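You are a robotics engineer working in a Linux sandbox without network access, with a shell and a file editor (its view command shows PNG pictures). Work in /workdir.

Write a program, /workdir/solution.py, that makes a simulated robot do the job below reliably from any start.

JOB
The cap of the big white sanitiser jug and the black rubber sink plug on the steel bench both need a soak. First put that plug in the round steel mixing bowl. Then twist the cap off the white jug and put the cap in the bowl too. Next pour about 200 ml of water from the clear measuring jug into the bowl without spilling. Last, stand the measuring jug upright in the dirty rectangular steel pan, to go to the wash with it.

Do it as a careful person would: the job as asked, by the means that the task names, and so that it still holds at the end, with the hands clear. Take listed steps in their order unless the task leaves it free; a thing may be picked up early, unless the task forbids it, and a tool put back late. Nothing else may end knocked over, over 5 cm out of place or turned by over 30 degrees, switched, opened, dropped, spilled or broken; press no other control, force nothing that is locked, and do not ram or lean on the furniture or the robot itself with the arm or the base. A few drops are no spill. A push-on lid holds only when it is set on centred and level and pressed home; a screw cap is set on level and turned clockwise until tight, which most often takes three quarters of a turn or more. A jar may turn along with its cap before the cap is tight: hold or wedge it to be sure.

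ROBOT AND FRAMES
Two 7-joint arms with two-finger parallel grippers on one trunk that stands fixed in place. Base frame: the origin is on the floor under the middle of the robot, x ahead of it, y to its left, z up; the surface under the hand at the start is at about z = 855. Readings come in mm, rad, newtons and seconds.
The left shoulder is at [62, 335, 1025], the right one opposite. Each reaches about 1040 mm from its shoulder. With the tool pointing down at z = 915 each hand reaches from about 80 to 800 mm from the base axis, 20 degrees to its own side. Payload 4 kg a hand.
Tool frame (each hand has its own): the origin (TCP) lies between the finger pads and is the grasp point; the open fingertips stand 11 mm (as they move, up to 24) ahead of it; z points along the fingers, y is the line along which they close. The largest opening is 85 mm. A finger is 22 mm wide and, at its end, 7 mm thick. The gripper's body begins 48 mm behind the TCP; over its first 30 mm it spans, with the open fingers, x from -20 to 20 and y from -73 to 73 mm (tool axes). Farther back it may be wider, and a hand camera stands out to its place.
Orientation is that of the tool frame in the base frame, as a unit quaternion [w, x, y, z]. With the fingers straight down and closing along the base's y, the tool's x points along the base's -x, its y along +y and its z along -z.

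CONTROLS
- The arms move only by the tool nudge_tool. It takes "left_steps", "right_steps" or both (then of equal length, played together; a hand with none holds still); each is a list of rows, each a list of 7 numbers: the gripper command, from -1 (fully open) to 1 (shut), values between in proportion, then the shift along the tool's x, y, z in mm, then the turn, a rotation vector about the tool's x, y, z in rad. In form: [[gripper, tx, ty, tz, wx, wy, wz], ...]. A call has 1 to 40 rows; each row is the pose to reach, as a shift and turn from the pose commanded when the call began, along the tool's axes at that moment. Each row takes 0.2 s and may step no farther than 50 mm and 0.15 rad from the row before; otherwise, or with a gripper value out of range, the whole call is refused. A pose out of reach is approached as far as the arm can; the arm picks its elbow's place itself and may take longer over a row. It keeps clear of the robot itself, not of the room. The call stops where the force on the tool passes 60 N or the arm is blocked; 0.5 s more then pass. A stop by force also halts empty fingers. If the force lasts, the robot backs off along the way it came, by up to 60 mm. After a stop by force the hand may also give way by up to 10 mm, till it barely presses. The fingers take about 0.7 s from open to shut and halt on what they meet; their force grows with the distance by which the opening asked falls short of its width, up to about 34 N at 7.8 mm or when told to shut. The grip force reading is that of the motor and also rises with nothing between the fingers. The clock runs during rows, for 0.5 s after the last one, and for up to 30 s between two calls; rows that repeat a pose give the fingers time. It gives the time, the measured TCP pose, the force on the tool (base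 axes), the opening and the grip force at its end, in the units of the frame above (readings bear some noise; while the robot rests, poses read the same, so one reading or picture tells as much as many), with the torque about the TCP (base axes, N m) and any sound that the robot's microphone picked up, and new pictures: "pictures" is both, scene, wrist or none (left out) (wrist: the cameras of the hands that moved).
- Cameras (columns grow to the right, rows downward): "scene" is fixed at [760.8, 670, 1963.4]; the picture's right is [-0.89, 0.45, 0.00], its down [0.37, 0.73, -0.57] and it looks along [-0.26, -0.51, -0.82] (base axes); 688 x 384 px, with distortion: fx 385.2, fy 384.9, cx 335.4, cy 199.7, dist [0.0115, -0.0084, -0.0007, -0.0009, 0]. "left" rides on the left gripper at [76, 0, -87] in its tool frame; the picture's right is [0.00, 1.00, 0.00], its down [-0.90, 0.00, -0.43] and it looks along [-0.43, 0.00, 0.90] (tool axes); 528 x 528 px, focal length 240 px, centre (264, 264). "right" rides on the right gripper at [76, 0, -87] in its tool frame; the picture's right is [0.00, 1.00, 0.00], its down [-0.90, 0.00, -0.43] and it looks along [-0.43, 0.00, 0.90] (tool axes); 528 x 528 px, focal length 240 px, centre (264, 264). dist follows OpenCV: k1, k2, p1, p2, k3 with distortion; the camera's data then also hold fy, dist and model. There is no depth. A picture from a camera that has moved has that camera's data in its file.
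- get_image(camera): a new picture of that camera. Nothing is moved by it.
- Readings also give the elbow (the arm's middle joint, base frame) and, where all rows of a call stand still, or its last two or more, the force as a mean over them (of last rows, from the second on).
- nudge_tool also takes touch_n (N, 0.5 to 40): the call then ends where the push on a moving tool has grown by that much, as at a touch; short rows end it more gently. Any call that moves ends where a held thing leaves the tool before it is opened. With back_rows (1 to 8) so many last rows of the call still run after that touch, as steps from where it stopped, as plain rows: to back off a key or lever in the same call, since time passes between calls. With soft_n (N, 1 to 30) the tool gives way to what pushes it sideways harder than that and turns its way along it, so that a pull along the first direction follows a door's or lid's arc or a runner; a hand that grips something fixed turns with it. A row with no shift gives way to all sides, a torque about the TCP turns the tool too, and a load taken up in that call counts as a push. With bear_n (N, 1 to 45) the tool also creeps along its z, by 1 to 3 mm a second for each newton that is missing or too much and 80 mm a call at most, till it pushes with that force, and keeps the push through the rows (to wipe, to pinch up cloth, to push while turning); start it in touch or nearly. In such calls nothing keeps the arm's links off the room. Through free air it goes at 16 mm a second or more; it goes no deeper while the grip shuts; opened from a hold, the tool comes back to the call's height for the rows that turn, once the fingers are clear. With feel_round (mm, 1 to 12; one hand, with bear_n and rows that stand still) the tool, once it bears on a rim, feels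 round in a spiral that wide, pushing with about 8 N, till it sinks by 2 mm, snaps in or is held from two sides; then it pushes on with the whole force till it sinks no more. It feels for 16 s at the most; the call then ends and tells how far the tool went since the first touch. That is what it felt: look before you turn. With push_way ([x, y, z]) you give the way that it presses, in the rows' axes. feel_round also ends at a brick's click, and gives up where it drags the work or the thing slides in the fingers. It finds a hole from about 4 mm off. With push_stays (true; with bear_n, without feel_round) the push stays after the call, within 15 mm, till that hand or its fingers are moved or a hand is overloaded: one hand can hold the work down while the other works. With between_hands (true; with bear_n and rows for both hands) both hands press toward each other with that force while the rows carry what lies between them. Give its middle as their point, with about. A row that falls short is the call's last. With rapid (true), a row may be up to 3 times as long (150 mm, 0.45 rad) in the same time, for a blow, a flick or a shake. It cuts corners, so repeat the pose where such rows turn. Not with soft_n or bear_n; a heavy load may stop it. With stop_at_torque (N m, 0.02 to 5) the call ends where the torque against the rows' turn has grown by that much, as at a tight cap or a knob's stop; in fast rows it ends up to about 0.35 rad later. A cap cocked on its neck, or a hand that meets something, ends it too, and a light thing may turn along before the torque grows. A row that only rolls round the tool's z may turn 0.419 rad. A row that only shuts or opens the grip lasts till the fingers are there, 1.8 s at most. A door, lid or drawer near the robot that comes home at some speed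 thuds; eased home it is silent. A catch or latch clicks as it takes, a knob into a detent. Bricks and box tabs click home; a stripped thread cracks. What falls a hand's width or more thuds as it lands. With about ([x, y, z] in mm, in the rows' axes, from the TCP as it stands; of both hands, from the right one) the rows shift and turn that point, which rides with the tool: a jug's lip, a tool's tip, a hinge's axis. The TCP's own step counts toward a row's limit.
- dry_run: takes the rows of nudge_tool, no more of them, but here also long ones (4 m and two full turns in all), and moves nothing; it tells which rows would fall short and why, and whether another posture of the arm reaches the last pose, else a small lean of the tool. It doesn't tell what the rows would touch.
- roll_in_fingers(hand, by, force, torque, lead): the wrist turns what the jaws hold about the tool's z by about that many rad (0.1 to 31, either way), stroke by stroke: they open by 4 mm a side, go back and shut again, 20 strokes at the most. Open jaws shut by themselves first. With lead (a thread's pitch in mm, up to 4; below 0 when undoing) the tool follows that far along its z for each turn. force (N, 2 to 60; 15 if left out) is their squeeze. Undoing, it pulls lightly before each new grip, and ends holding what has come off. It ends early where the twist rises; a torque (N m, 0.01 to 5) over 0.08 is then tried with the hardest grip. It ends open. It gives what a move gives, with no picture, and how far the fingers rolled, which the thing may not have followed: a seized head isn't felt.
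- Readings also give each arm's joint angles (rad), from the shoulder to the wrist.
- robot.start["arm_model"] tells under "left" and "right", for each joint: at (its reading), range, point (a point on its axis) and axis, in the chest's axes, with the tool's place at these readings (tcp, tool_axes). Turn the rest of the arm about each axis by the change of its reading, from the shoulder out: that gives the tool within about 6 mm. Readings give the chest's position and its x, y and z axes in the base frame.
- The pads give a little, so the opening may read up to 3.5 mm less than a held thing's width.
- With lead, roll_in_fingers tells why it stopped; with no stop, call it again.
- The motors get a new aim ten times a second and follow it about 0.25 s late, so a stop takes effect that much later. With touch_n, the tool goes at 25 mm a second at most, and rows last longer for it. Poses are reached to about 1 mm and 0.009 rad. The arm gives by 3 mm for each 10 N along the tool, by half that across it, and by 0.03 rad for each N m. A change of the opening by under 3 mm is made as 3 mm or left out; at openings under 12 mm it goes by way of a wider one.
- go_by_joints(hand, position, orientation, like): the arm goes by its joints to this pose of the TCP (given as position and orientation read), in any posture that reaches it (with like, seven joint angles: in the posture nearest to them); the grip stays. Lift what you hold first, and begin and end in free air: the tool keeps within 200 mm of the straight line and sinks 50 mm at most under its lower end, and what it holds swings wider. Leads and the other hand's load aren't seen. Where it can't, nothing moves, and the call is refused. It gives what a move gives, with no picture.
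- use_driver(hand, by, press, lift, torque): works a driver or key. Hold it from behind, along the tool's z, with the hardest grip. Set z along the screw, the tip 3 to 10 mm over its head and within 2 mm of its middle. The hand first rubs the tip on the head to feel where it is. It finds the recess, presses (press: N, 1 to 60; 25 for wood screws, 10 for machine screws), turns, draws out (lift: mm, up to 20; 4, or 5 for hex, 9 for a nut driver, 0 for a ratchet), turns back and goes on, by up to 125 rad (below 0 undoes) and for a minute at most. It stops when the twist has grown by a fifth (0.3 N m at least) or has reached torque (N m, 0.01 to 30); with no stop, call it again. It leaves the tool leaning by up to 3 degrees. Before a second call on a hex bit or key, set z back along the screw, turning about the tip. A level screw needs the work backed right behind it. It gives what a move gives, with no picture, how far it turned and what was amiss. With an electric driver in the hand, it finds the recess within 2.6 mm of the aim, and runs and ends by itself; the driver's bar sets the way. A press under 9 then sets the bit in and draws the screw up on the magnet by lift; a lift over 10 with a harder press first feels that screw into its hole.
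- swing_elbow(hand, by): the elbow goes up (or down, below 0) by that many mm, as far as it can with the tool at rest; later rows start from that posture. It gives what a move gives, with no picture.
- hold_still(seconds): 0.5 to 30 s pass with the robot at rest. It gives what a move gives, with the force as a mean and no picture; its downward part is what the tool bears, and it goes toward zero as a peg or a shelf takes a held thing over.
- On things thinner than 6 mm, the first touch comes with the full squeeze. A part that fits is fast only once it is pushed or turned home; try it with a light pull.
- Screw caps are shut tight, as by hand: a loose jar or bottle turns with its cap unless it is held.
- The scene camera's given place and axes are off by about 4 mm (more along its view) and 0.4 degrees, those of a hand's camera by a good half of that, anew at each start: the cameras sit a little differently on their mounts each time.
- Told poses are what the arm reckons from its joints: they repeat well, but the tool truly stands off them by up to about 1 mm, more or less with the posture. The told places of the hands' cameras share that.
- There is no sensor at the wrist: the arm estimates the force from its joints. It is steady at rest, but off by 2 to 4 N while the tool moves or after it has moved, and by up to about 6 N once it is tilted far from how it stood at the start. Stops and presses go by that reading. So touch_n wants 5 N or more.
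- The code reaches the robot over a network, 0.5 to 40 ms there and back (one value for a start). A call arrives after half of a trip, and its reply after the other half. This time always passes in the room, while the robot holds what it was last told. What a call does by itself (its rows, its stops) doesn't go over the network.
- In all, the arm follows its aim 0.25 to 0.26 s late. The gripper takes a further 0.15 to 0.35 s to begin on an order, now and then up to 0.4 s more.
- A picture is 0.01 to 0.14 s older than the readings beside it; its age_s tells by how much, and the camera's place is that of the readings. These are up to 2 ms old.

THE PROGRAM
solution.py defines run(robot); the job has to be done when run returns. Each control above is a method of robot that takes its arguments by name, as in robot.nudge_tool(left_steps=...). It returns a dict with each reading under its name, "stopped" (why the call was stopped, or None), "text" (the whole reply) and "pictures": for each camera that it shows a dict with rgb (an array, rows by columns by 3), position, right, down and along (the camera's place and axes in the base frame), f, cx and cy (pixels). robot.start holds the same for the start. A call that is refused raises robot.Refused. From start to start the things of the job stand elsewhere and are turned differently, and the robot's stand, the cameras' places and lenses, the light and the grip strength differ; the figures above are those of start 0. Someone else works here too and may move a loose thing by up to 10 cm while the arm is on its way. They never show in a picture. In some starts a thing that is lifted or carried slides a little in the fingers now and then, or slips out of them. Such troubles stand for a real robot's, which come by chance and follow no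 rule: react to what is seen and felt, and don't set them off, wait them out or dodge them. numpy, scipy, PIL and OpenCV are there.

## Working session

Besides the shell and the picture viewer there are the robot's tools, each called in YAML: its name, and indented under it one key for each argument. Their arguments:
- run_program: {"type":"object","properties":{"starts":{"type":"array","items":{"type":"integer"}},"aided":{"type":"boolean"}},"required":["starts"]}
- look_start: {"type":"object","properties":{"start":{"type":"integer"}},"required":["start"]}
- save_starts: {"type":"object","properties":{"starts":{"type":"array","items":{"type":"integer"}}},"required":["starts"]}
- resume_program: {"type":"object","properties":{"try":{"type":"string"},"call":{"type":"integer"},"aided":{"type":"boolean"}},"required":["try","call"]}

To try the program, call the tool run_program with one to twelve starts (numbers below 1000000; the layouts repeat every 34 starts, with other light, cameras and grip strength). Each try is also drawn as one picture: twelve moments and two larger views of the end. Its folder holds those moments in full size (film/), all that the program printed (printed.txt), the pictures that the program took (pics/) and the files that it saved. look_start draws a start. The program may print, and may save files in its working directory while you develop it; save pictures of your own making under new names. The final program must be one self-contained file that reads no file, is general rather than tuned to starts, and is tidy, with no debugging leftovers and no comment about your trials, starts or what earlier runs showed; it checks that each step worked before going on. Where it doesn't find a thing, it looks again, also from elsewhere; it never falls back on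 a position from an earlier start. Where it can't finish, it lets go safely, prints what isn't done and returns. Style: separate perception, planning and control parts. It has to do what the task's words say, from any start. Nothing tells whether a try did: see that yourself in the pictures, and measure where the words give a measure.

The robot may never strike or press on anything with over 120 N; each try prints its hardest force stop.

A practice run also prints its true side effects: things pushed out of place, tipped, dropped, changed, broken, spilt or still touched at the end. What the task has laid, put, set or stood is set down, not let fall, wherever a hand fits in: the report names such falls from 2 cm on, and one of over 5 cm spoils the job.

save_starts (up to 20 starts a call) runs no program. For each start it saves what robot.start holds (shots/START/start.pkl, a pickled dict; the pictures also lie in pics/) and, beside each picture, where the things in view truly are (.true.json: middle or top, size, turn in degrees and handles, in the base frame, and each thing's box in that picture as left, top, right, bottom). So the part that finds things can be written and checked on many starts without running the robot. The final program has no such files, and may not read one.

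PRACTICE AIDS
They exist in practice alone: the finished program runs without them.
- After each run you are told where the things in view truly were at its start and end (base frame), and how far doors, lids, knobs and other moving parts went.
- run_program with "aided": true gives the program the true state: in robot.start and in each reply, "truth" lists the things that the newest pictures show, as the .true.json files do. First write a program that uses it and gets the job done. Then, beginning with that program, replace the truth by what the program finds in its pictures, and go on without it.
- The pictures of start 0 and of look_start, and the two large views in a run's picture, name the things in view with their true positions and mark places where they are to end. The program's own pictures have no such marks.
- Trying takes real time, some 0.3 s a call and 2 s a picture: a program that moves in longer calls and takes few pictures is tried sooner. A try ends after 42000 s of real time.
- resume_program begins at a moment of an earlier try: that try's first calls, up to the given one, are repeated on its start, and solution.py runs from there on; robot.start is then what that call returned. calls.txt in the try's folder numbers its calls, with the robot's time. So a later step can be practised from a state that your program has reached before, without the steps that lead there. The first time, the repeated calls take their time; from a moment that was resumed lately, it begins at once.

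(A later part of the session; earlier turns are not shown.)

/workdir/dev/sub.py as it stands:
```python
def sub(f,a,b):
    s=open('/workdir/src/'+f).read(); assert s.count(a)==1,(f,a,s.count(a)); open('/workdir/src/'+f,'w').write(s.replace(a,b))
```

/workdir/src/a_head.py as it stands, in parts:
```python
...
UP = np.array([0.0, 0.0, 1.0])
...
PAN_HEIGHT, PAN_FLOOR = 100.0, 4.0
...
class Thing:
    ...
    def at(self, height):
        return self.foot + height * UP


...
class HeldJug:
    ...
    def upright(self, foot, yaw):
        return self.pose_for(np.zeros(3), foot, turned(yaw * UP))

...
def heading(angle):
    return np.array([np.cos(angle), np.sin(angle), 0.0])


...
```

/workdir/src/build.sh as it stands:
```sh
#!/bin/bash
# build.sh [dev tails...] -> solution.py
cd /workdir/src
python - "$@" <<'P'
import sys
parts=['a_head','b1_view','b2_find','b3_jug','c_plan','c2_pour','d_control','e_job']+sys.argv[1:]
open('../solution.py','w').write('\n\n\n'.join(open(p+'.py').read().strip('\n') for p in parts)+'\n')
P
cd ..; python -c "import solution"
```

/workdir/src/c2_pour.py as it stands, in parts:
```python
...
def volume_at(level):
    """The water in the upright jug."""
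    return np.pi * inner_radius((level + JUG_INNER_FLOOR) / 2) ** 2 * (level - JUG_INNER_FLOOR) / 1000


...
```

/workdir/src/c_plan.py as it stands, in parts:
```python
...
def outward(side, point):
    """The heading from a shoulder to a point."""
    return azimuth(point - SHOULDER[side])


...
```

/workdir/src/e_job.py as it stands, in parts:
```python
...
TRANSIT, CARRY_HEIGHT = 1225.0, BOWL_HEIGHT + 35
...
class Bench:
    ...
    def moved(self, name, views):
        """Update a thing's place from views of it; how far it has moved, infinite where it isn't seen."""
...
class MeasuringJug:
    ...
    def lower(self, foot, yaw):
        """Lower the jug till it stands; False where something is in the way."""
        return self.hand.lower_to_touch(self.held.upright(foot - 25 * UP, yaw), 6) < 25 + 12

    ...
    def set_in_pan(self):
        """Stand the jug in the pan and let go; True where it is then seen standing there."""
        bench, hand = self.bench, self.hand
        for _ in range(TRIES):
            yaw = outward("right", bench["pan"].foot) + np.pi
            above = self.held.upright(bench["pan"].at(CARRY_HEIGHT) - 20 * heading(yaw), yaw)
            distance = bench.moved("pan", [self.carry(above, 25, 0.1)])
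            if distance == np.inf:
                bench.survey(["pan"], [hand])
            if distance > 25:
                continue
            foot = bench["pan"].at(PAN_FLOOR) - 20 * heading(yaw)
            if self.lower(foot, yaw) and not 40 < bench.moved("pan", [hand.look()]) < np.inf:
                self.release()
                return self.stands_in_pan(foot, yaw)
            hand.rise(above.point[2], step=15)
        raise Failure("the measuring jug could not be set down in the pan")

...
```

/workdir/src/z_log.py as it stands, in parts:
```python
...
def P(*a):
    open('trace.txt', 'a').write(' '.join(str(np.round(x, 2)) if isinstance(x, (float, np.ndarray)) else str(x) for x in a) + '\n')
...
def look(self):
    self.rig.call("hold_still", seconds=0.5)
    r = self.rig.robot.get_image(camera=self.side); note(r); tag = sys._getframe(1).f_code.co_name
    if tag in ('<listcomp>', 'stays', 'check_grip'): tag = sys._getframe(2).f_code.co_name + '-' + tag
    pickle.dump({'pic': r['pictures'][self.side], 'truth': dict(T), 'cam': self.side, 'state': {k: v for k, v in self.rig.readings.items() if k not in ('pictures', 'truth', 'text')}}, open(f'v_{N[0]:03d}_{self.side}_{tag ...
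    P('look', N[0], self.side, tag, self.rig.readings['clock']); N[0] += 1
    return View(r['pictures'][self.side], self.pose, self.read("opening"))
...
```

run_program:
  starts: [5,21,22,23,24,25,27,28,29,30,31,32]
  aided: true

```text
start 5: the program ran to its end; ended at 387 s after 231 calls; force stops 0; side effects: none; picture: runs/020_start5/film.png
truly, at the start (base frame, mm): sink plug middle [377.0, 620.0, 871.0], turned -94.0 degrees; steel mixing bowl middle [448.0, 149.0, 917.0], turned -90.0 degrees; white sanitiser jug middle [477.0, 434.0, 1001.0], turned -125.0 degrees; lid middle [475.0, 435.0, 1143.0], turned -125.0 degrees; measuring jug middle [381.0, -108.0, 927.0], turned -172.0 degrees; gastro pan top [608.0, -433.0, 859.0], turned -40.0 degrees; steam pan middle [608.0, -433.0, 905.0], turned -40.0 degrees
truly, at the end (base frame, mm): sink plug middle [448.0, 147.0, 875.0], turned -161.0 degrees; steel mixing bowl middle [448.0, 149.0, 917.0], turned -90.0 degrees; white sanitiser jug middle [477.0, 434.0, 1001.0], turned -125.0 degrees; lid middle [411.0, 165.0, 875.0], turned 0.0 degrees; measuring jug middle [613.0, -432.0, 931.0], turned 171.0 degrees; gastro pan top [608.0, -433.0, 859.0], turned -40.0 degrees
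truly, parts that move: utensil drawer slides from 0 (shut) to 400 (open) mm: 0 at the start, 0 to 0 on the way, 0 at the end; towel drawer slides from 0 (shut) to 400 (open) mm: 0 at the start, 0 to 0 on the way, 0 at the end; cutlery drawer slides from 0 (shut) to 400 (open) mm: 0 at the start, 0 to 0 on the way, 0 at the end; dial turns from 0 (shut) to 355 (open) degrees: 0 at the start, 0 to 0 on the way, 0 at the end
jug
entry 45 14 every row is in reach
ok

start 21: the program ran to its end; ended at 383 s after 229 calls; force stops 0; side effects: none; picture: runs/020_start21/film.png
truly, at the start (base frame, mm): sink plug middle [409.0, 718.0, 871.0], turned 135.0 degrees; steel mixing bowl middle [432.0, 95.0, 917.0], turned 167.0 degrees; white sanitiser jug middle [510.0, 437.0, 1001.0], turned -129.0 degrees; lid middle [508.0, 438.0, 1143.0], turned -129.0 degrees; measuring jug middle [427.0, -184.0, 927.0], turned 151.0 degrees; gastro pan top [681.0, -410.0, 859.0], turned -90.0 degrees; steam pan middle [681.0, -410.0, 905.0], turned -90.0 degrees
truly, at the end (base frame, mm): sink plug middle [431.0, 95.0, 875.0], turned 54.0 degrees; steel mixing bowl middle [432.0, 95.0, 917.0], turned 167.0 degrees; white sanitiser jug middle [510.0, 437.0, 1001.0], turned -129.0 degrees; lid middle [395.0, 116.0, 875.0], turned -7.0 degrees; measuring jug middle [685.0, -409.0, 931.0], turned 174.0 degrees; gastro pan top [681.0, -410.0, 859.0], turned -90.0 degrees
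truly, parts that move: utensil drawer slides from 0 (shut) to 400 (open) mm: 0 at the start, 0 to 0 on the way, 0 at the end; towel drawer slides from 0 (shut) to 400 (open) mm: 0 at the start, 0 to 0 on the way, 0 at the end; cutlery drawer slides from 0 (shut) to 400 (open) mm: 0 at the start, 0 to 0 on the way, 0 at the end; dial turns from 0 (shut) to 355 (open) degrees: 0 at the start, 0 to 0 on the way, 0 at the end
jug
entry 38 17 every row is in reach
ok

start 22: the program ran to its end; ended at 378 s after 229 calls; force stops 0; side effects: none; picture: runs/020_start22/film.png
truly, at the start (base frame, mm): sink plug middle [618.0, 495.0, 871.0], turned 90.0 degrees; steel mixing bowl middle [479.0, 29.0, 917.0], turned -95.0 degrees; white sanitiser jug middle [407.0, 325.0, 1001.0], turned 10.0 degrees; lid middle [407.0, 323.0, 1143.0], turned 10.0 degrees; measuring jug middle [402.0, -291.0, 927.0], turned 85.0 degrees; gastro pan top [710.0, -499.0, 859.0], turned -90.0 degrees
truly, at the end (base frame, mm): sink plug middle [478.0, 34.0, 875.0], turned -7.0 degrees; steel mixing bowl middle [478.0, 30.0, 917.0], turned -95.0 degrees; white sanitiser jug middle [407.0, 325.0, 1001.0], turned 10.0 degrees; lid middle [443.0, 58.0, 877.0], turned 140.0 degrees; measuring jug middle [716.0, -499.0, 931.0], turned 167.0 degrees; gastro pan top [710.0, -499.0, 859.0], turned -90.0 degrees
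truly, parts that move: dish soap pump slides from 0 (shut) to 20 (open) mm: -0 at the start, -0 to -0 on the way, -0 at the end; utensil drawer slides from 0 (shut) to 400 (open) mm: 0 at the start, 0 to 0 on the way, 0 at the end; towel drawer slides from 0 (shut) to 400 (open) mm: 0 at the start, 0 to 0 on the way, 0 at the end; cutlery drawer slides from 0 (shut) to 400 (open) mm: 0 at the start, 0 to 0 on the way, 0 at the end; dial turns from 0 (shut) to 355 (open) degrees: 0 at the start, 0 to 0 on the way, 0 at the end
jug
entry 38 18 every row is in reach
ok

start 23: the program ran to its end; ended at 393 s after 228 calls; force stops 0; side effects: none; picture: runs/020_start23/film.png
truly, at the start (base frame, mm): sink plug middle [471.0, 673.0, 871.0], turned 33.0 degrees; steel mixing bowl middle [500.0, 86.0, 917.0], turned 93.0 degrees; white sanitiser jug middle [495.0, 353.0, 1001.0], turned -145.0 degrees; lid middle [494.0, 355.0, 1143.0], turned -145.0 degrees; measuring jug middle [592.0, -167.0, 927.0], turned -94.0 degrees; gastro pan top [642.0, -471.0, 859.0], turned -169.0 degrees
truly, at the end (base frame, mm): sink plug middle [499.0, 86.0, 875.0], turned -37.0 degrees; steel mixing bowl middle [500.0, 86.0, 917.0], turned 93.0 degrees; white sanitiser jug middle [495.0, 353.0, 1001.0], turned -145.0 degrees; lid middle [464.0, 106.0, 875.0], turned -4.0 degrees; measuring jug middle [647.0, -473.0, 931.0], turned 164.0 degrees; gastro pan top [642.0, -471.0, 859.0], turned -169.0 degrees
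truly, parts that move: utensil drawer slides from 0 (shut) to 400 (open) mm: 0 at the start, 0 to 0 on the way, 0 at the end; towel drawer slides from 0 (shut) to 400 (open) mm: 0 at the start, 0 to 0 on the way, 0 at the end; cutlery drawer slides from 0 (shut) to 400 (open) mm: 0 at the start, 0 to 0 on the way, 0 at the end; dial turns from 0 (shut) to 355 (open) degrees: 0 at the start, 0 to 0 on the way, 0 at the end
jug
entry 39 16 every row is in reach
ok

start 24: the program ran to its end; ended at 237 s after 141 calls; force stops 0; side effects: none; picture: runs/020_start24/film.png
truly, at the start (base frame, mm): sink plug middle [574.0, 448.0, 871.0], turned -105.0 degrees; steel mixing bowl middle [523.0, -32.0, 917.0], turned 89.0 degrees; white sanitiser jug middle [520.0, 260.0, 1001.0], turned -66.0 degrees; lid middle [518.0, 259.0, 1143.0], turned -66.0 degrees; measuring jug middle [420.0, -430.0, 927.0], turned 102.0 degrees; gastro pan top [664.0, -516.0, 859.0], turned 89.0 degrees
truly, at the end (base frame, mm): sink plug middle [521.0, -31.0, 875.0], turned 174.0 degrees; steel mixing bowl middle [523.0, -32.0, 917.0], turned 89.0 degrees; white sanitiser jug middle [520.0, 260.0, 1001.0], turned -66.0 degrees; lid middle [488.0, -12.0, 874.0], turned 62.0 degrees; measuring jug middle [418.0, -423.0, 927.0], turned 103.0 degrees; gastro pan top [664.0, -516.0, 859.0], turned 89.0 degrees; steam pan middle [664.0, -516.0, 905.0], turned 89.0 degrees
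truly, parts that move: utensil drawer slides from 0 (shut) to 400 (open) mm: 0 at the start, 0 to 0 on the way, 0 at the end; towel drawer slides from 0 (shut) to 400 (open) mm: 0 at the start, 0 to 0 on the way, 0 at the end; dish soap pump slides from 0 (shut) to 20 (open) mm: -0 at the start, -0 to -0 on the way, -0 at the end; cutlery drawer slides from 0 (shut) to 400 (open) mm: 0 at the start, 0 to 0 on the way, 0 at the end
jug
SLIP ['jug', 0] 237.2 [309.6, 439.4, 1310.5] [403.5, -371.4, 1050.4]
FAIL ['jug', 0] the measuring jug slipped out of the hand

start 25: the program ran to its end; ended at 312 s after 182 calls; force stops 0; side effects: none; picture: runs/020_start25/film.png
truly, at the start (base frame, mm): sink plug middle [396.0, 584.0, 871.0], turned 112.0 degrees; steel mixing bowl middle [415.0, -15.0, 917.0], turned -179.0 degrees; white sanitiser jug middle [402.0, 303.0, 1001.0], turned 30.0 degrees; lid middle [403.0, 301.0, 1143.0], turned 30.0 degrees; measuring jug middle [448.0, -282.0, 927.0], turned -137.0 degrees; gastro pan top [481.0, -541.0, 859.0], turned 176.0 degrees
truly, at the end (base frame, mm): sink plug middle [414.0, -11.0, 875.0], turned 31.0 degrees; steel mixing bowl middle [415.0, -15.0, 917.0], turned -179.0 degrees; white sanitiser jug middle [402.0, 303.0, 1001.0], turned 30.0 degrees; lid middle [384.0, 10.0, 874.0], turned 161.0 degrees; measuring jug middle [449.0, -287.0, 927.0], turned -136.0 degrees; gastro pan top [481.0, -541.0, 859.0], turned 176.0 degrees; steam pan middle [481.0, -541.0, 905.0], turned 176.0 degrees; scouring pad middle [700.0, -191.0, 860.0], turned -90.0 degrees
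truly, parts that move: utensil drawer slides from 0 (shut) to 400 (open) mm: 0 at the start, 0 to 0 on the way, 0 at the end; cutlery drawer slides from 0 (shut) to 400 (open) mm: 0 at the start, 0 to 0 on the way, 0 at the end
jug
entry 38 16 every row is in reach
SLIP ['jug', 1] 311.8 [309.8, 440.1, 1309.7] [404.5, -326.6, 1034.8]
FAIL ['jug', 1] the measuring jug slipped out of the hand

start 27: the program ran to its end; ended at 376 s after 230 calls; force stops 0; side effects: none; picture: runs/020_start27/film.png
truly, at the start (base frame, mm): sink plug middle [444.0, 467.0, 871.0], turned 161.0 degrees; steel mixing bowl middle [487.0, -30.0, 917.0], turned 86.0 degrees; white sanitiser jug middle [485.0, 229.0, 1001.0], turned 149.0 degrees; lid middle [486.0, 231.0, 1143.0], turned 149.0 degrees; measuring jug middle [412.0, -296.0, 927.0], turned 81.0 degrees; gastro pan top [650.0, -510.0, 859.0], turned -90.0 degrees
truly, at the end (base frame, mm): sink plug middle [485.0, -26.0, 875.0], turned 99.0 degrees; steel mixing bowl middle [487.0, -30.0, 917.0], turned 86.0 degrees; white sanitiser jug middle [485.0, 229.0, 1001.0], turned 149.0 degrees; lid middle [458.0, -10.0, 886.0], turned -74.0 degrees; measuring jug middle [654.0, -510.0, 931.0], turned 164.0 degrees; gastro pan top [650.0, -510.0, 859.0], turned -90.0 degrees
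truly, parts that move: utensil drawer slides from 0 (shut) to 400 (open) mm: 0 at the start, 0 to 0 on the way, 0 at the end; towel drawer slides from 0 (shut) to 400 (open) mm: 0 at the start, 0 to 0 on the way, 0 at the end; cutlery drawer slides from 0 (shut) to 400 (open) mm: 0 at the start, 0 to 0 on the way, 0 at the end; dial turns from 0 (shut) to 355 (open) degrees: 0 at the start, 0 to 0 on the way, 0 at the end
jug
entry 38 17 every row is in reach
ok

start 28: the program ran to its end; ended at 395 s after 233 calls; force stops 0; side effects: none; picture: runs/020_start28/film.png
truly, at the start (base frame, mm): sink plug middle [543.0, 461.0, 871.0], turned -155.0 degrees; steel mixing bowl middle [530.0, 98.0, 917.0], turned -90.0 degrees; white sanitiser jug middle [349.0, 411.0, 1001.0], turned 147.0 degrees; lid middle [350.0, 413.0, 1143.0], turned 147.0 degrees; measuring jug middle [456.0, -152.0, 927.0], turned -124.0 degrees; gastro pan top [530.0, -484.0, 859.0], turned -49.0 degrees
truly, at the end (base frame, mm): sink plug middle [530.0, 105.0, 877.0], turned 163.0 degrees; steel mixing bowl middle [530.0, 100.0, 917.0], turned -91.0 degrees; white sanitiser jug middle [349.0, 411.0, 1001.0], turned 147.0 degrees; lid middle [495.0, 124.0, 876.0], turned -78.0 degrees; measuring jug middle [534.0, -486.0, 931.0], turned 160.0 degrees; gastro pan top [530.0, -484.0, 859.0], turned -49.0 degrees
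truly, parts that move: dish soap pump slides from 0 (shut) to 20 (open) mm: -0 at the start, -0 to -0 on the way, -0 at the end; utensil drawer slides from 0 (shut) to 400 (open) mm: 0 at the start, 0 to 0 on the way, 0 at the end; sanitiser pump slides from 0 (shut) to 20 (open) mm: -0 at the start, -0 to -0 on the way, -0 at the end
jug
entry 47 14 every row is in reach
ok

start 29: the program ran to its end; ended at 413 s after 238 calls; force stops 0; side effects: none; picture: runs/020_start29/film.png
truly, at the start (base frame, mm): sink plug middle [454.0, 666.0, 871.0], turned -30.0 degrees; steel mixing bowl middle [412.0, 151.0, 917.0], turned -77.0 degrees; white sanitiser jug middle [457.0, 460.0, 1001.0], turned 35.0 degrees; lid middle [458.0, 458.0, 1143.0], turned 35.0 degrees; measuring jug middle [467.0, -203.0, 927.0], turned -73.0 degrees; gastro pan top [710.0, -339.0, 859.0], turned -90.0 degrees; steam pan middle [710.0, -339.0, 905.0], turned -90.0 degrees
truly, at the end (base frame, mm): sink plug middle [412.0, 153.0, 875.0], turned -99.0 degrees; steel mixing bowl middle [412.0, 151.0, 917.0], turned -77.0 degrees; white sanitiser jug middle [457.0, 460.0, 1001.0], turned 35.0 degrees; lid middle [376.0, 171.0, 875.0], turned 158.0 degrees; measuring jug middle [718.0, -326.0, 931.0], turned 178.0 degrees; gastro pan top [710.0, -339.0, 859.0], turned -90.0 degrees
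truly, parts that move: utensil drawer slides from 0 (shut) to 400 (open) mm: 0 at the start, 0 to 0 on the way, 0 at the end; towel drawer slides from 0 (shut) to 400 (open) mm: 0 at the start, 0 to 0 on the way, 0 at the end; cutlery drawer slides from 0 (shut) to 400 (open) mm: 0 at the start, 0 to 0 on the way, 0 at the end; sanitiser pump slides from 0 (shut) to 20 (open) mm: -0 at the start, -0 to -0 on the way, -0 at the end
jug
entry 40 17 every row is in reach
ok

start 30: the program ran to its end; ended at 387 s after 231 calls; force stops 0; side effects: none; picture: runs/020_start30/film.png
truly, at the start (base frame, mm): sink plug middle [431.0, 539.0, 871.0], turned -149.0 degrees; steel mixing bowl middle [472.0, 37.0, 917.0], turned -170.0 degrees; white sanitiser jug middle [432.0, 317.0, 1001.0], turned -49.0 degrees; lid middle [430.0, 316.0, 1143.0], turned -49.0 degrees; measuring jug middle [391.0, -279.0, 927.0], turned -9.0 degrees; gastro pan top [658.0, -408.0, 859.0], turned 88.0 degrees; steam pan middle [658.0, -408.0, 905.0], turned 88.0 degrees
truly, at the end (base frame, mm): sink plug middle [471.0, 41.0, 875.0], turned 150.0 degrees; steel mixing bowl middle [472.0, 37.0, 917.0], turned -171.0 degrees; white sanitiser jug middle [432.0, 317.0, 1001.0], turned -49.0 degrees; lid middle [440.0, 63.0, 875.0], turned 85.0 degrees; measuring jug middle [663.0, -408.0, 931.0], turned 171.0 degrees
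truly, parts that move: utensil drawer slides from 0 (shut) to 400 (open) mm: 0 at the start, 0 to 0 on the way, 0 at the end; towel drawer slides from 0 (shut) to 400 (open) mm: 0 at the start, 0 to 0 on the way, 0 at the end; cutlery drawer slides from 0 (shut) to 400 (open) mm: 0 at the start, 0 to 0 on the way, 0 at the end; dial turns from 0 (shut) to 355 (open) degrees: 0 at the start, 0 to 0 on the way, 0 at the end
SLIP ['cap', 0] 130.7 [433.3, 537.4, 905.1] [308.5, -440.5, 1308.4]
jug
entry 38 18 every row is in reach
ok

start 31: the program ran to its end; ended at 423 s after 266 calls; force stops 0; side effects: none; picture: runs/020_start31/film.png
truly, at the start (base frame, mm): sink plug middle [404.0, 571.0, 871.0], turned -93.0 degrees; steel mixing bowl middle [512.0, 137.0, 917.0], turned -109.0 degrees; white sanitiser jug middle [497.0, 408.0, 1001.0], turned -10.0 degrees; lid middle [497.0, 406.0, 1143.0], turned -10.0 degrees; measuring jug middle [374.0, -177.0, 927.0], turned 99.0 degrees; gastro pan top [648.0, -426.0, 859.0], turned -3.0 degrees; steam pan middle [648.0, -426.0, 905.0], turned -3.0 degrees
truly, at the end (base frame, mm): sink plug middle [510.0, 137.0, 875.0], turned 177.0 degrees; steel mixing bowl middle [512.0, 137.0, 917.0], turned -108.0 degrees; white sanitiser jug middle [497.0, 408.0, 1001.0], turned -10.0 degrees; lid middle [474.0, 153.0, 875.0], turned 129.0 degrees; measuring jug middle [654.0, -425.0, 931.0], turned 174.0 degrees; gastro pan top [648.0, -426.0, 859.0], turned -3.0 degrees
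truly, parts that move: utensil drawer slides from 0 (shut) to 400 (open) mm: 0 at the start, 0 to 0 on the way, 0 at the end; dish soap pump slides from 0 (shut) to 20 (open) mm: -0 at the start, -0 to -0 on the way, -0 at the end; towel drawer slides from 0 (shut) to 400 (open) mm: 0 at the start, 0 to 0 on the way, 0 at the end; cutlery drawer slides from 0 (shut) to 400 (open) mm: 0 at the start, 0 to 0 on the way, 0 at the end; dial turns from 0 (shut) to 355 (open) degrees: 0 at the start, 0 to 0 on the way, 0 at the end
jug
entry 46 16 every row is in reach
ok

start 32: the program ran to its end; ended at 386 s after 229 calls; force stops 0; side effects: none; picture: runs/020_start32/film.png
truly, at the start (base frame, mm): sink plug middle [478.0, 618.0, 871.0], turned 92.0 degrees; steel mixing bowl middle [500.0, 17.0, 917.0], turned -98.0 degrees; white sanitiser jug middle [498.0, 302.0, 1001.0], turned 93.0 degrees; lid middle [500.0, 302.0, 1143.0], turned 93.0 degrees; measuring jug middle [424.0, -303.0, 927.0], turned 18.0 degrees; gastro pan top [691.0, -460.0, 859.0], turned -90.0 degrees
truly, at the end (base frame, mm): sink plug middle [500.0, 20.0, 875.0], turned 9.0 degrees; steel mixing bowl middle [500.0, 17.0, 917.0], turned -98.0 degrees; white sanitiser jug middle [497.0, 302.0, 1001.0], turned 94.0 degrees; lid middle [468.0, 36.0, 874.0], turned -127.0 degrees; measuring jug middle [695.0, -460.0, 931.0], turned 169.0 degrees; gastro pan top [691.0, -460.0, 859.0], turned -90.0 degrees
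truly, parts that move: utensil drawer slides from 0 (shut) to 400 (open) mm: 0 at the start, 0 to 0 on the way, 0 at the end; towel drawer slides from 0 (shut) to 400 (open) mm: 0 at the start, 0 to 0 on the way, 0 at the end; cutlery drawer slides from 0 (shut) to 400 (open) mm: 0 at the start, 0 to 0 on the way, 0 at the end; dial turns from 0 (shut) to 355 (open) degrees: 0 at the start, 0 to 0 on the way, 0 at the end
jug
entry 38 18 every row is in reach
ok
```

```bash
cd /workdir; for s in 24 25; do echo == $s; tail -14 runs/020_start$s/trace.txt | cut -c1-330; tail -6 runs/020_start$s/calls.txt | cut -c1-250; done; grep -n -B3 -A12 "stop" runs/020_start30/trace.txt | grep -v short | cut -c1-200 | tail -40
```

```text
== 24
look 27 right pick_up 230.9
  held [0.83 0.16 0.64] sag 0.08 tilt -0.31 true 0 0.63
look 28 right pick_up 234.8
  held [0.55 1.47 1.68] sag 0.03 tilt -0.26 true 0 0.67
  stop 237.2 stopped in row 5 (right hand): the held thing left the tool; the commanded pose is now the measured one
  short right [ 403.5 -371.4 1050.4] [-0.18  0.1  -0.06  1.74  0.    1.3   0.37] clock: 237.2
left_position: [309.6, 439.4, 1310.5]
left_orientation: [-0.001, 0.976, 0.0, 0.219]
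left_wrist_force: [-0.5, 0.5, 1.5]
left_moment: [-0.19, -0.07, -0.13]
left_opening: 84.9
left_finger_force: 0.1
left_joint angles: [-0.04, -0.314, 0.349, 1.316, -0.058, 1.71, 0.377]
left_elbow: [-67.7, 3
136 230.9 s hold_still
137 230.9 s get_image
138 233.8 s nudge_tool
139 234.8 s hold_still
140 234.8 s get_image
141 237.2 s nudge_tool
== 25
look 38 right pick_up 304.6
  held [-0.26 -0.39 -1.22] sag 0.1 tilt -0.06 true 0 0.57
look 39 right pick_up 309.3
  held [-3.2   0.31  0.88] sag -0.03 tilt -0.28 true 0 0.57
  stop 311.8 stopped in row 4 (right hand): the held thing left the tool; the commanded pose is now the measured one
  short right [ 404.5 -326.6 1034.8] [-0.12  0.12 -0.14  1.78  0.02  1.25 -0.86] clock: 311.8
left_position: [309.8, 440.1, 1309.7]
left_orientation: [0.0, 0.975, -0.002, 0.221]
left_wrist_force: [-2.0, -0.7, -1.1]
left_moment: [0.09, -0.35, -0.1]
left_opening: 85.1
left_finger_force: 0.0
left_joint angles: [-0.623, -0.271, 0.075, 1.311, -0.265, 1.745, 0.611]
left_elbow: [-34.1,
177 304.6 s hold_still
178 304.6 s get_image
179 308.2 s nudge_tool
180 309.3 s hold_still
181 309.3 s get_image
182 311.8 s nudge_tool
79:  stop 260.4 stopped in row 3 (right hand): the force on the tool changed by as much as was asked; the commanded pose now lies on the row's line, as far along as the tool got
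80-look 32 right inspect 267.3
81-look 33 right inspect 269.7
82-look 34 right inspect 271.9
83-look 35 right inspect 275.1
84-look 36 right inspect 277.1
85-  find round_jug_merit [ 375.81 -274.06  855.  ] 0.0 0.48
86-  find jug_merit [ 376.94 -274.06  855.  ] 352.05 0.48
87-  level 39.75 0.62
88-look 37 right pick_up 284.7
89-  find jug_merit [ 379.19 -275.19  855.  ] 352.88 0.5
90-look 38 right pick_up 290.6
91-  held [-1.95  0.03  3.2 ] sag 0.07 tilt -0.09 true 0 0.68
--
93-  held [-2.18  0.57  2.55] sag 0.1 tilt 0.13 true 0 0.68
94-look 40 right carry-check_grip 299.4
95-  held [-1.31  2.88  3.66] sag -1.76 tilt 1.8 true 2 0.64
96:  stop 310.3 stopped in row 3 (right hand): the force on the tool changed by as much as was asked; the commanded pose now lies on the row's line, as far along as the tool got
97-look 41 right inspect 318.0
98-look 42 right inspect 321.2
99-look 43 right inspect 323.9
100-look 44 right inspect 326.4
101-look 45 right inspect 328.4
102-  find round_jug_merit [ 376.94 -271.25  855.  ] 0.0 0.48
103-  find jug_merit [ 377.5  -271.25  855.  ] 351.44 0.49
104-  level 39.69 0.62
105-look 46 right pick_up 335.5
106-  find jug_merit [ 380.31 -272.38  855.  ] 352.16 0.49
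107-look 47 right pick_up 341.2
108-  held [-2.39  0.83  2.3 ] sag 0.12 tilt -0.03 true 0 0.66
--
115-look 51 right carry-check_grip 362.0
116-  held [-1.95  7.18  9.07] sag -3.92 tilt -0.45 true 0 0.55
117-  find pan_merit [ 657.88 -404.    855.  ] 87.64 0.45
118:  stop 373.1 stopped in row 40 (right hand): the force on the tool changed by as much as was asked; the commanded pose now lies on the row's line, as far along as the tool got
119-look 52 right set_in_pan 374.1
120-  find pan_merit [ 689.5  -420.81  855.  ] -2.56 0.5
121-look 53 right stands_in_pan 382.1
122-  find pan_merit [ 656.5  -410.19  855.  ] 89.02 0.5
123-  find jug_merit [ 673.98 -410.16  859.  ] 171.03 0.66
```

View /workdir/runs/020_start24/film.png

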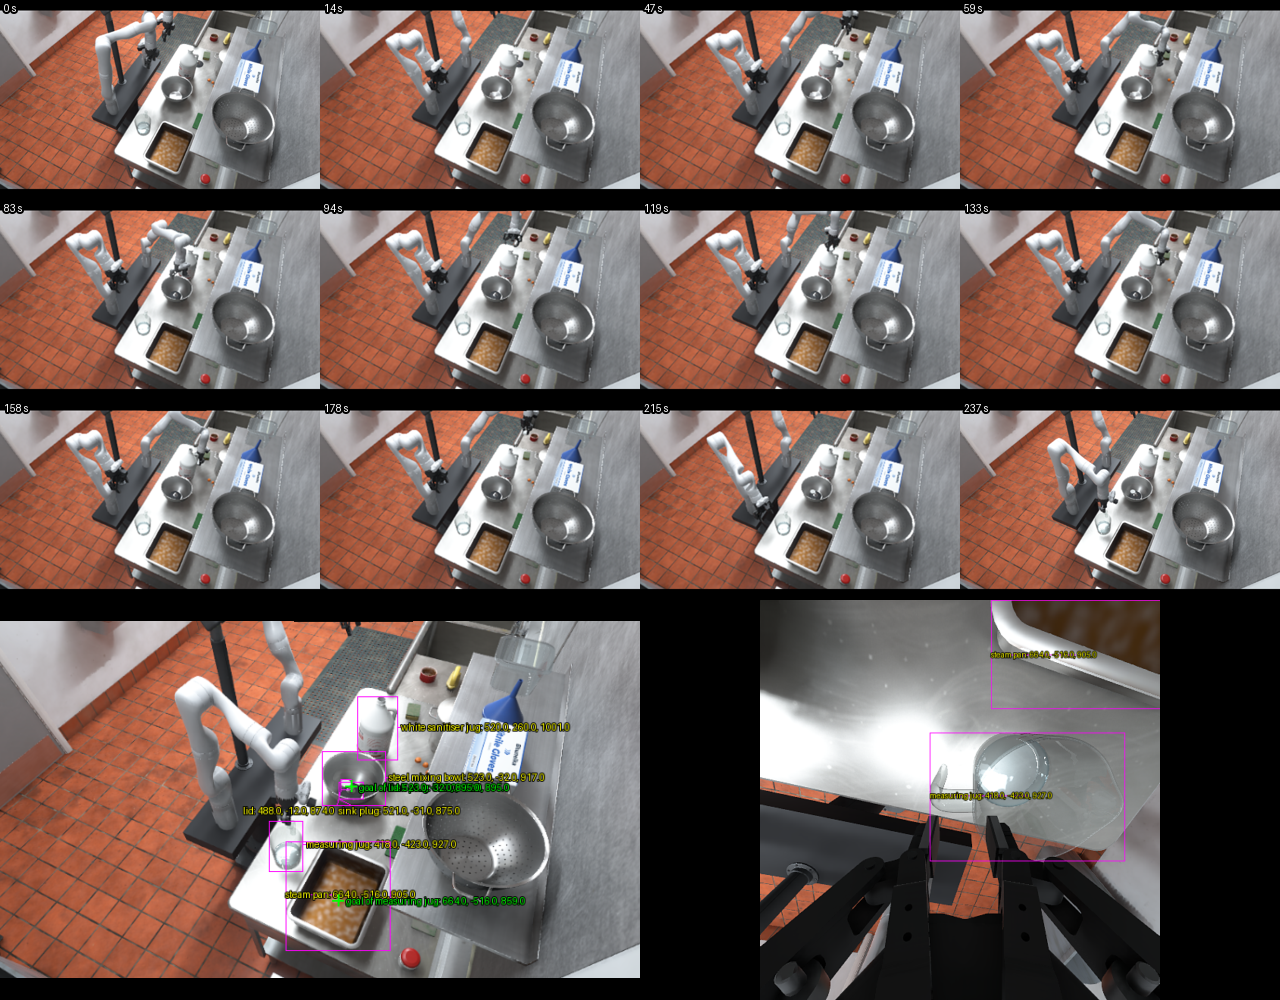

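```bash
cd /workdir; cat src/z_slip.py; cat runs/018_start5/printed.txt | cut -c1-260 | head -30; ls runs/018_start5 runs/018_start5/pics | head -30; for r in runs/020_start*; do echo -n "${r: -2}: "; grep -A1 -E "^look.*(set_in_pan|stands_in_pan)" $r/trace.txt | grep pan_merit | sed 's/.*pan_merit//; s/855\. *//; s/  */ /g' | tr '\n' ';'; grep -B0 -A2 -E "^look.*carry" $r/trace.txt | grep pan_merit | sed 's/.*pan_merit//; s/855\. *//; s/  */ /g' | tr '\n' ';'; echo; done
```

```text
def run(robot):
    rig = Rig(robot); R = rig.right; R.grip = 1.0
    rig.call('hold_still', seconds=0.5)
    for i in range(8):
        r = R.nudge([[0, 0, -18., 0, 0, 0]])
        v = R.look(); j = T['measuring jug']
        print(r['clock'], r['right_position'], r['right_opening'], r['right_finger_force'], r['right_wrist_force'][2], np.round(np.array(j['centre']) - r['right_position']), j['tilt'], r['stopped'])
        if r['stopped']: break
204.3 [315.3, -113.5, 989.2] 48.8 31.7 -4.4 [ 61.   8. -46.] 1 None
206.2 [315.8, -113.2, 1007.6] 48.8 31.5 -3.1 [ 60.   7. -47.] 1 None
208.0 [315.8, -113.1, 1025.2] 48.8 31.9 -5.6 [ 60.   7. -46.] 1 None
210.3 [316.6, -113.0, 1042.9] 15.9 1.8 1.0 [   3.   45. -978.] 75 stopped in row 1 (right hand): the held thing left the tool; the commanded pose is now the measured one
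runs/018_start5:
calls.txt
film
film.png
pics
printed.txt
solution.py
trace.txt
v_000_right_run.pkl
v_001_right_run.pkl
v_002_right_run.pkl
v_003_right_run.pkl

runs/018_start5/pics:
142_right.json
142_right.png
146_right.json
146_right.png
149_right.json
149_right.png
152_right.json
152_right.png
155_right.json
155_right.png
21:  [ 708.56 -396.25 ] 0.0 0.47; [ 681.5 -411.38 ] 89.61 0.59; [ 680. -408.19 ] 89.41 0.47;
22:  [ 708.94 -437.44 ] 90.59 0.37; [ 705.88 -498.56 ] 90.59 0.52; [ 709.12 -501.19 ] 90.39 0.48;
23:  [ 639.56 -481.12 ] 10.59 0.49; [ 636.94 -472.44 ] 10.79 0.73; [ 639.94 -471.06 ] 10.59 0.54;
24: 
25: 
27:  [ 646.19 -482.19 ] 90.0 0.42; [ 647.56 -506. ] 90.0 0.68; [ 644.69 -510.75 ] 89.21 0.6;
28:  [ 531.81 -485.56 ] 130.39 0.42; [ 529. -484.62 ] 130.59 0.62; [ 527.81 -481.94 ] 130.79 0.52;
29:  [ 724.75 -297.75 ] 89.61 0.41; [ 732. -337.81 ] 0.2 0.38; [ 710.62 -340.25 ] 90.0 0.59; [ 714. -339.38 ] 89.8 0.57; [ 712.12 -336.44 ] 90.39 0.53; [ 713.25 -324.75 ] 90.2 0.49;
30:  [ 689.5 -420.81 ] -2.56 0.5; [ 656.5 -410.19 ] 89.02 0.5; [ 657.88 -404. ] 87.64 0.45;
31:  [ 641.62 -413.19 ] -3.54 0.39; [ 644.5 -421.38 ] -3.15 0.59; [ 645.25 -428.06 ] 177.08 0.41;
32:  [ 716.62 -435.69 ] 0.39 0.44; [ 689.56 -456.88 ] 90.0 0.59; [ 687.88 -459.56 ] 90.0 0.43;
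t5:  [ 602. -435.06 ] 140.2 0.46; [ 607.88 -431.12 ] 140.0 0.75; [ 605.38 -431.5 ] 140.2 0.62;
```

```bash
cd /workdir; python - <<'E'
import sys; sys.path.insert(0,'dev')
from sub import sub
sub('e_job.py','''            yaw = outward("right", bench["pan"].foot) + np.pi
            above = self.held.upright(bench["pan"].at(CARRY_HEIGHT) - 20 * heading(yaw), yaw)
''','''            aim, yaw = bench["pan"].foot, outward("right", bench["pan"].foot) + np.pi
            above = self.held.upright(aim + CARRY_HEIGHT * UP - 20 * heading(yaw), yaw)
''')
sub('e_job.py','''            foot = bench["pan"].at(PAN_FLOOR) - 20 * heading(yaw)
            if self.lower(foot, yaw) and not 40 < bench.moved("pan", [hand.look()]) < np.inf:
''','''            foot = (aim + bench["pan"].foot) / 2 + PAN_FLOOR * UP - 20 * heading(yaw)
            if self.lower(foot, yaw):
''')
E
cat >> src/z_log.py <<'E'
_hl = held_level
def held_level(*a):
    r = _hl(*a); P('  heldlevel', float(r[0]), float(r[1]), 'ml', float(volume_at(r[0]))); return r
E
src/build.sh z_log
```

```text
(no output)
```

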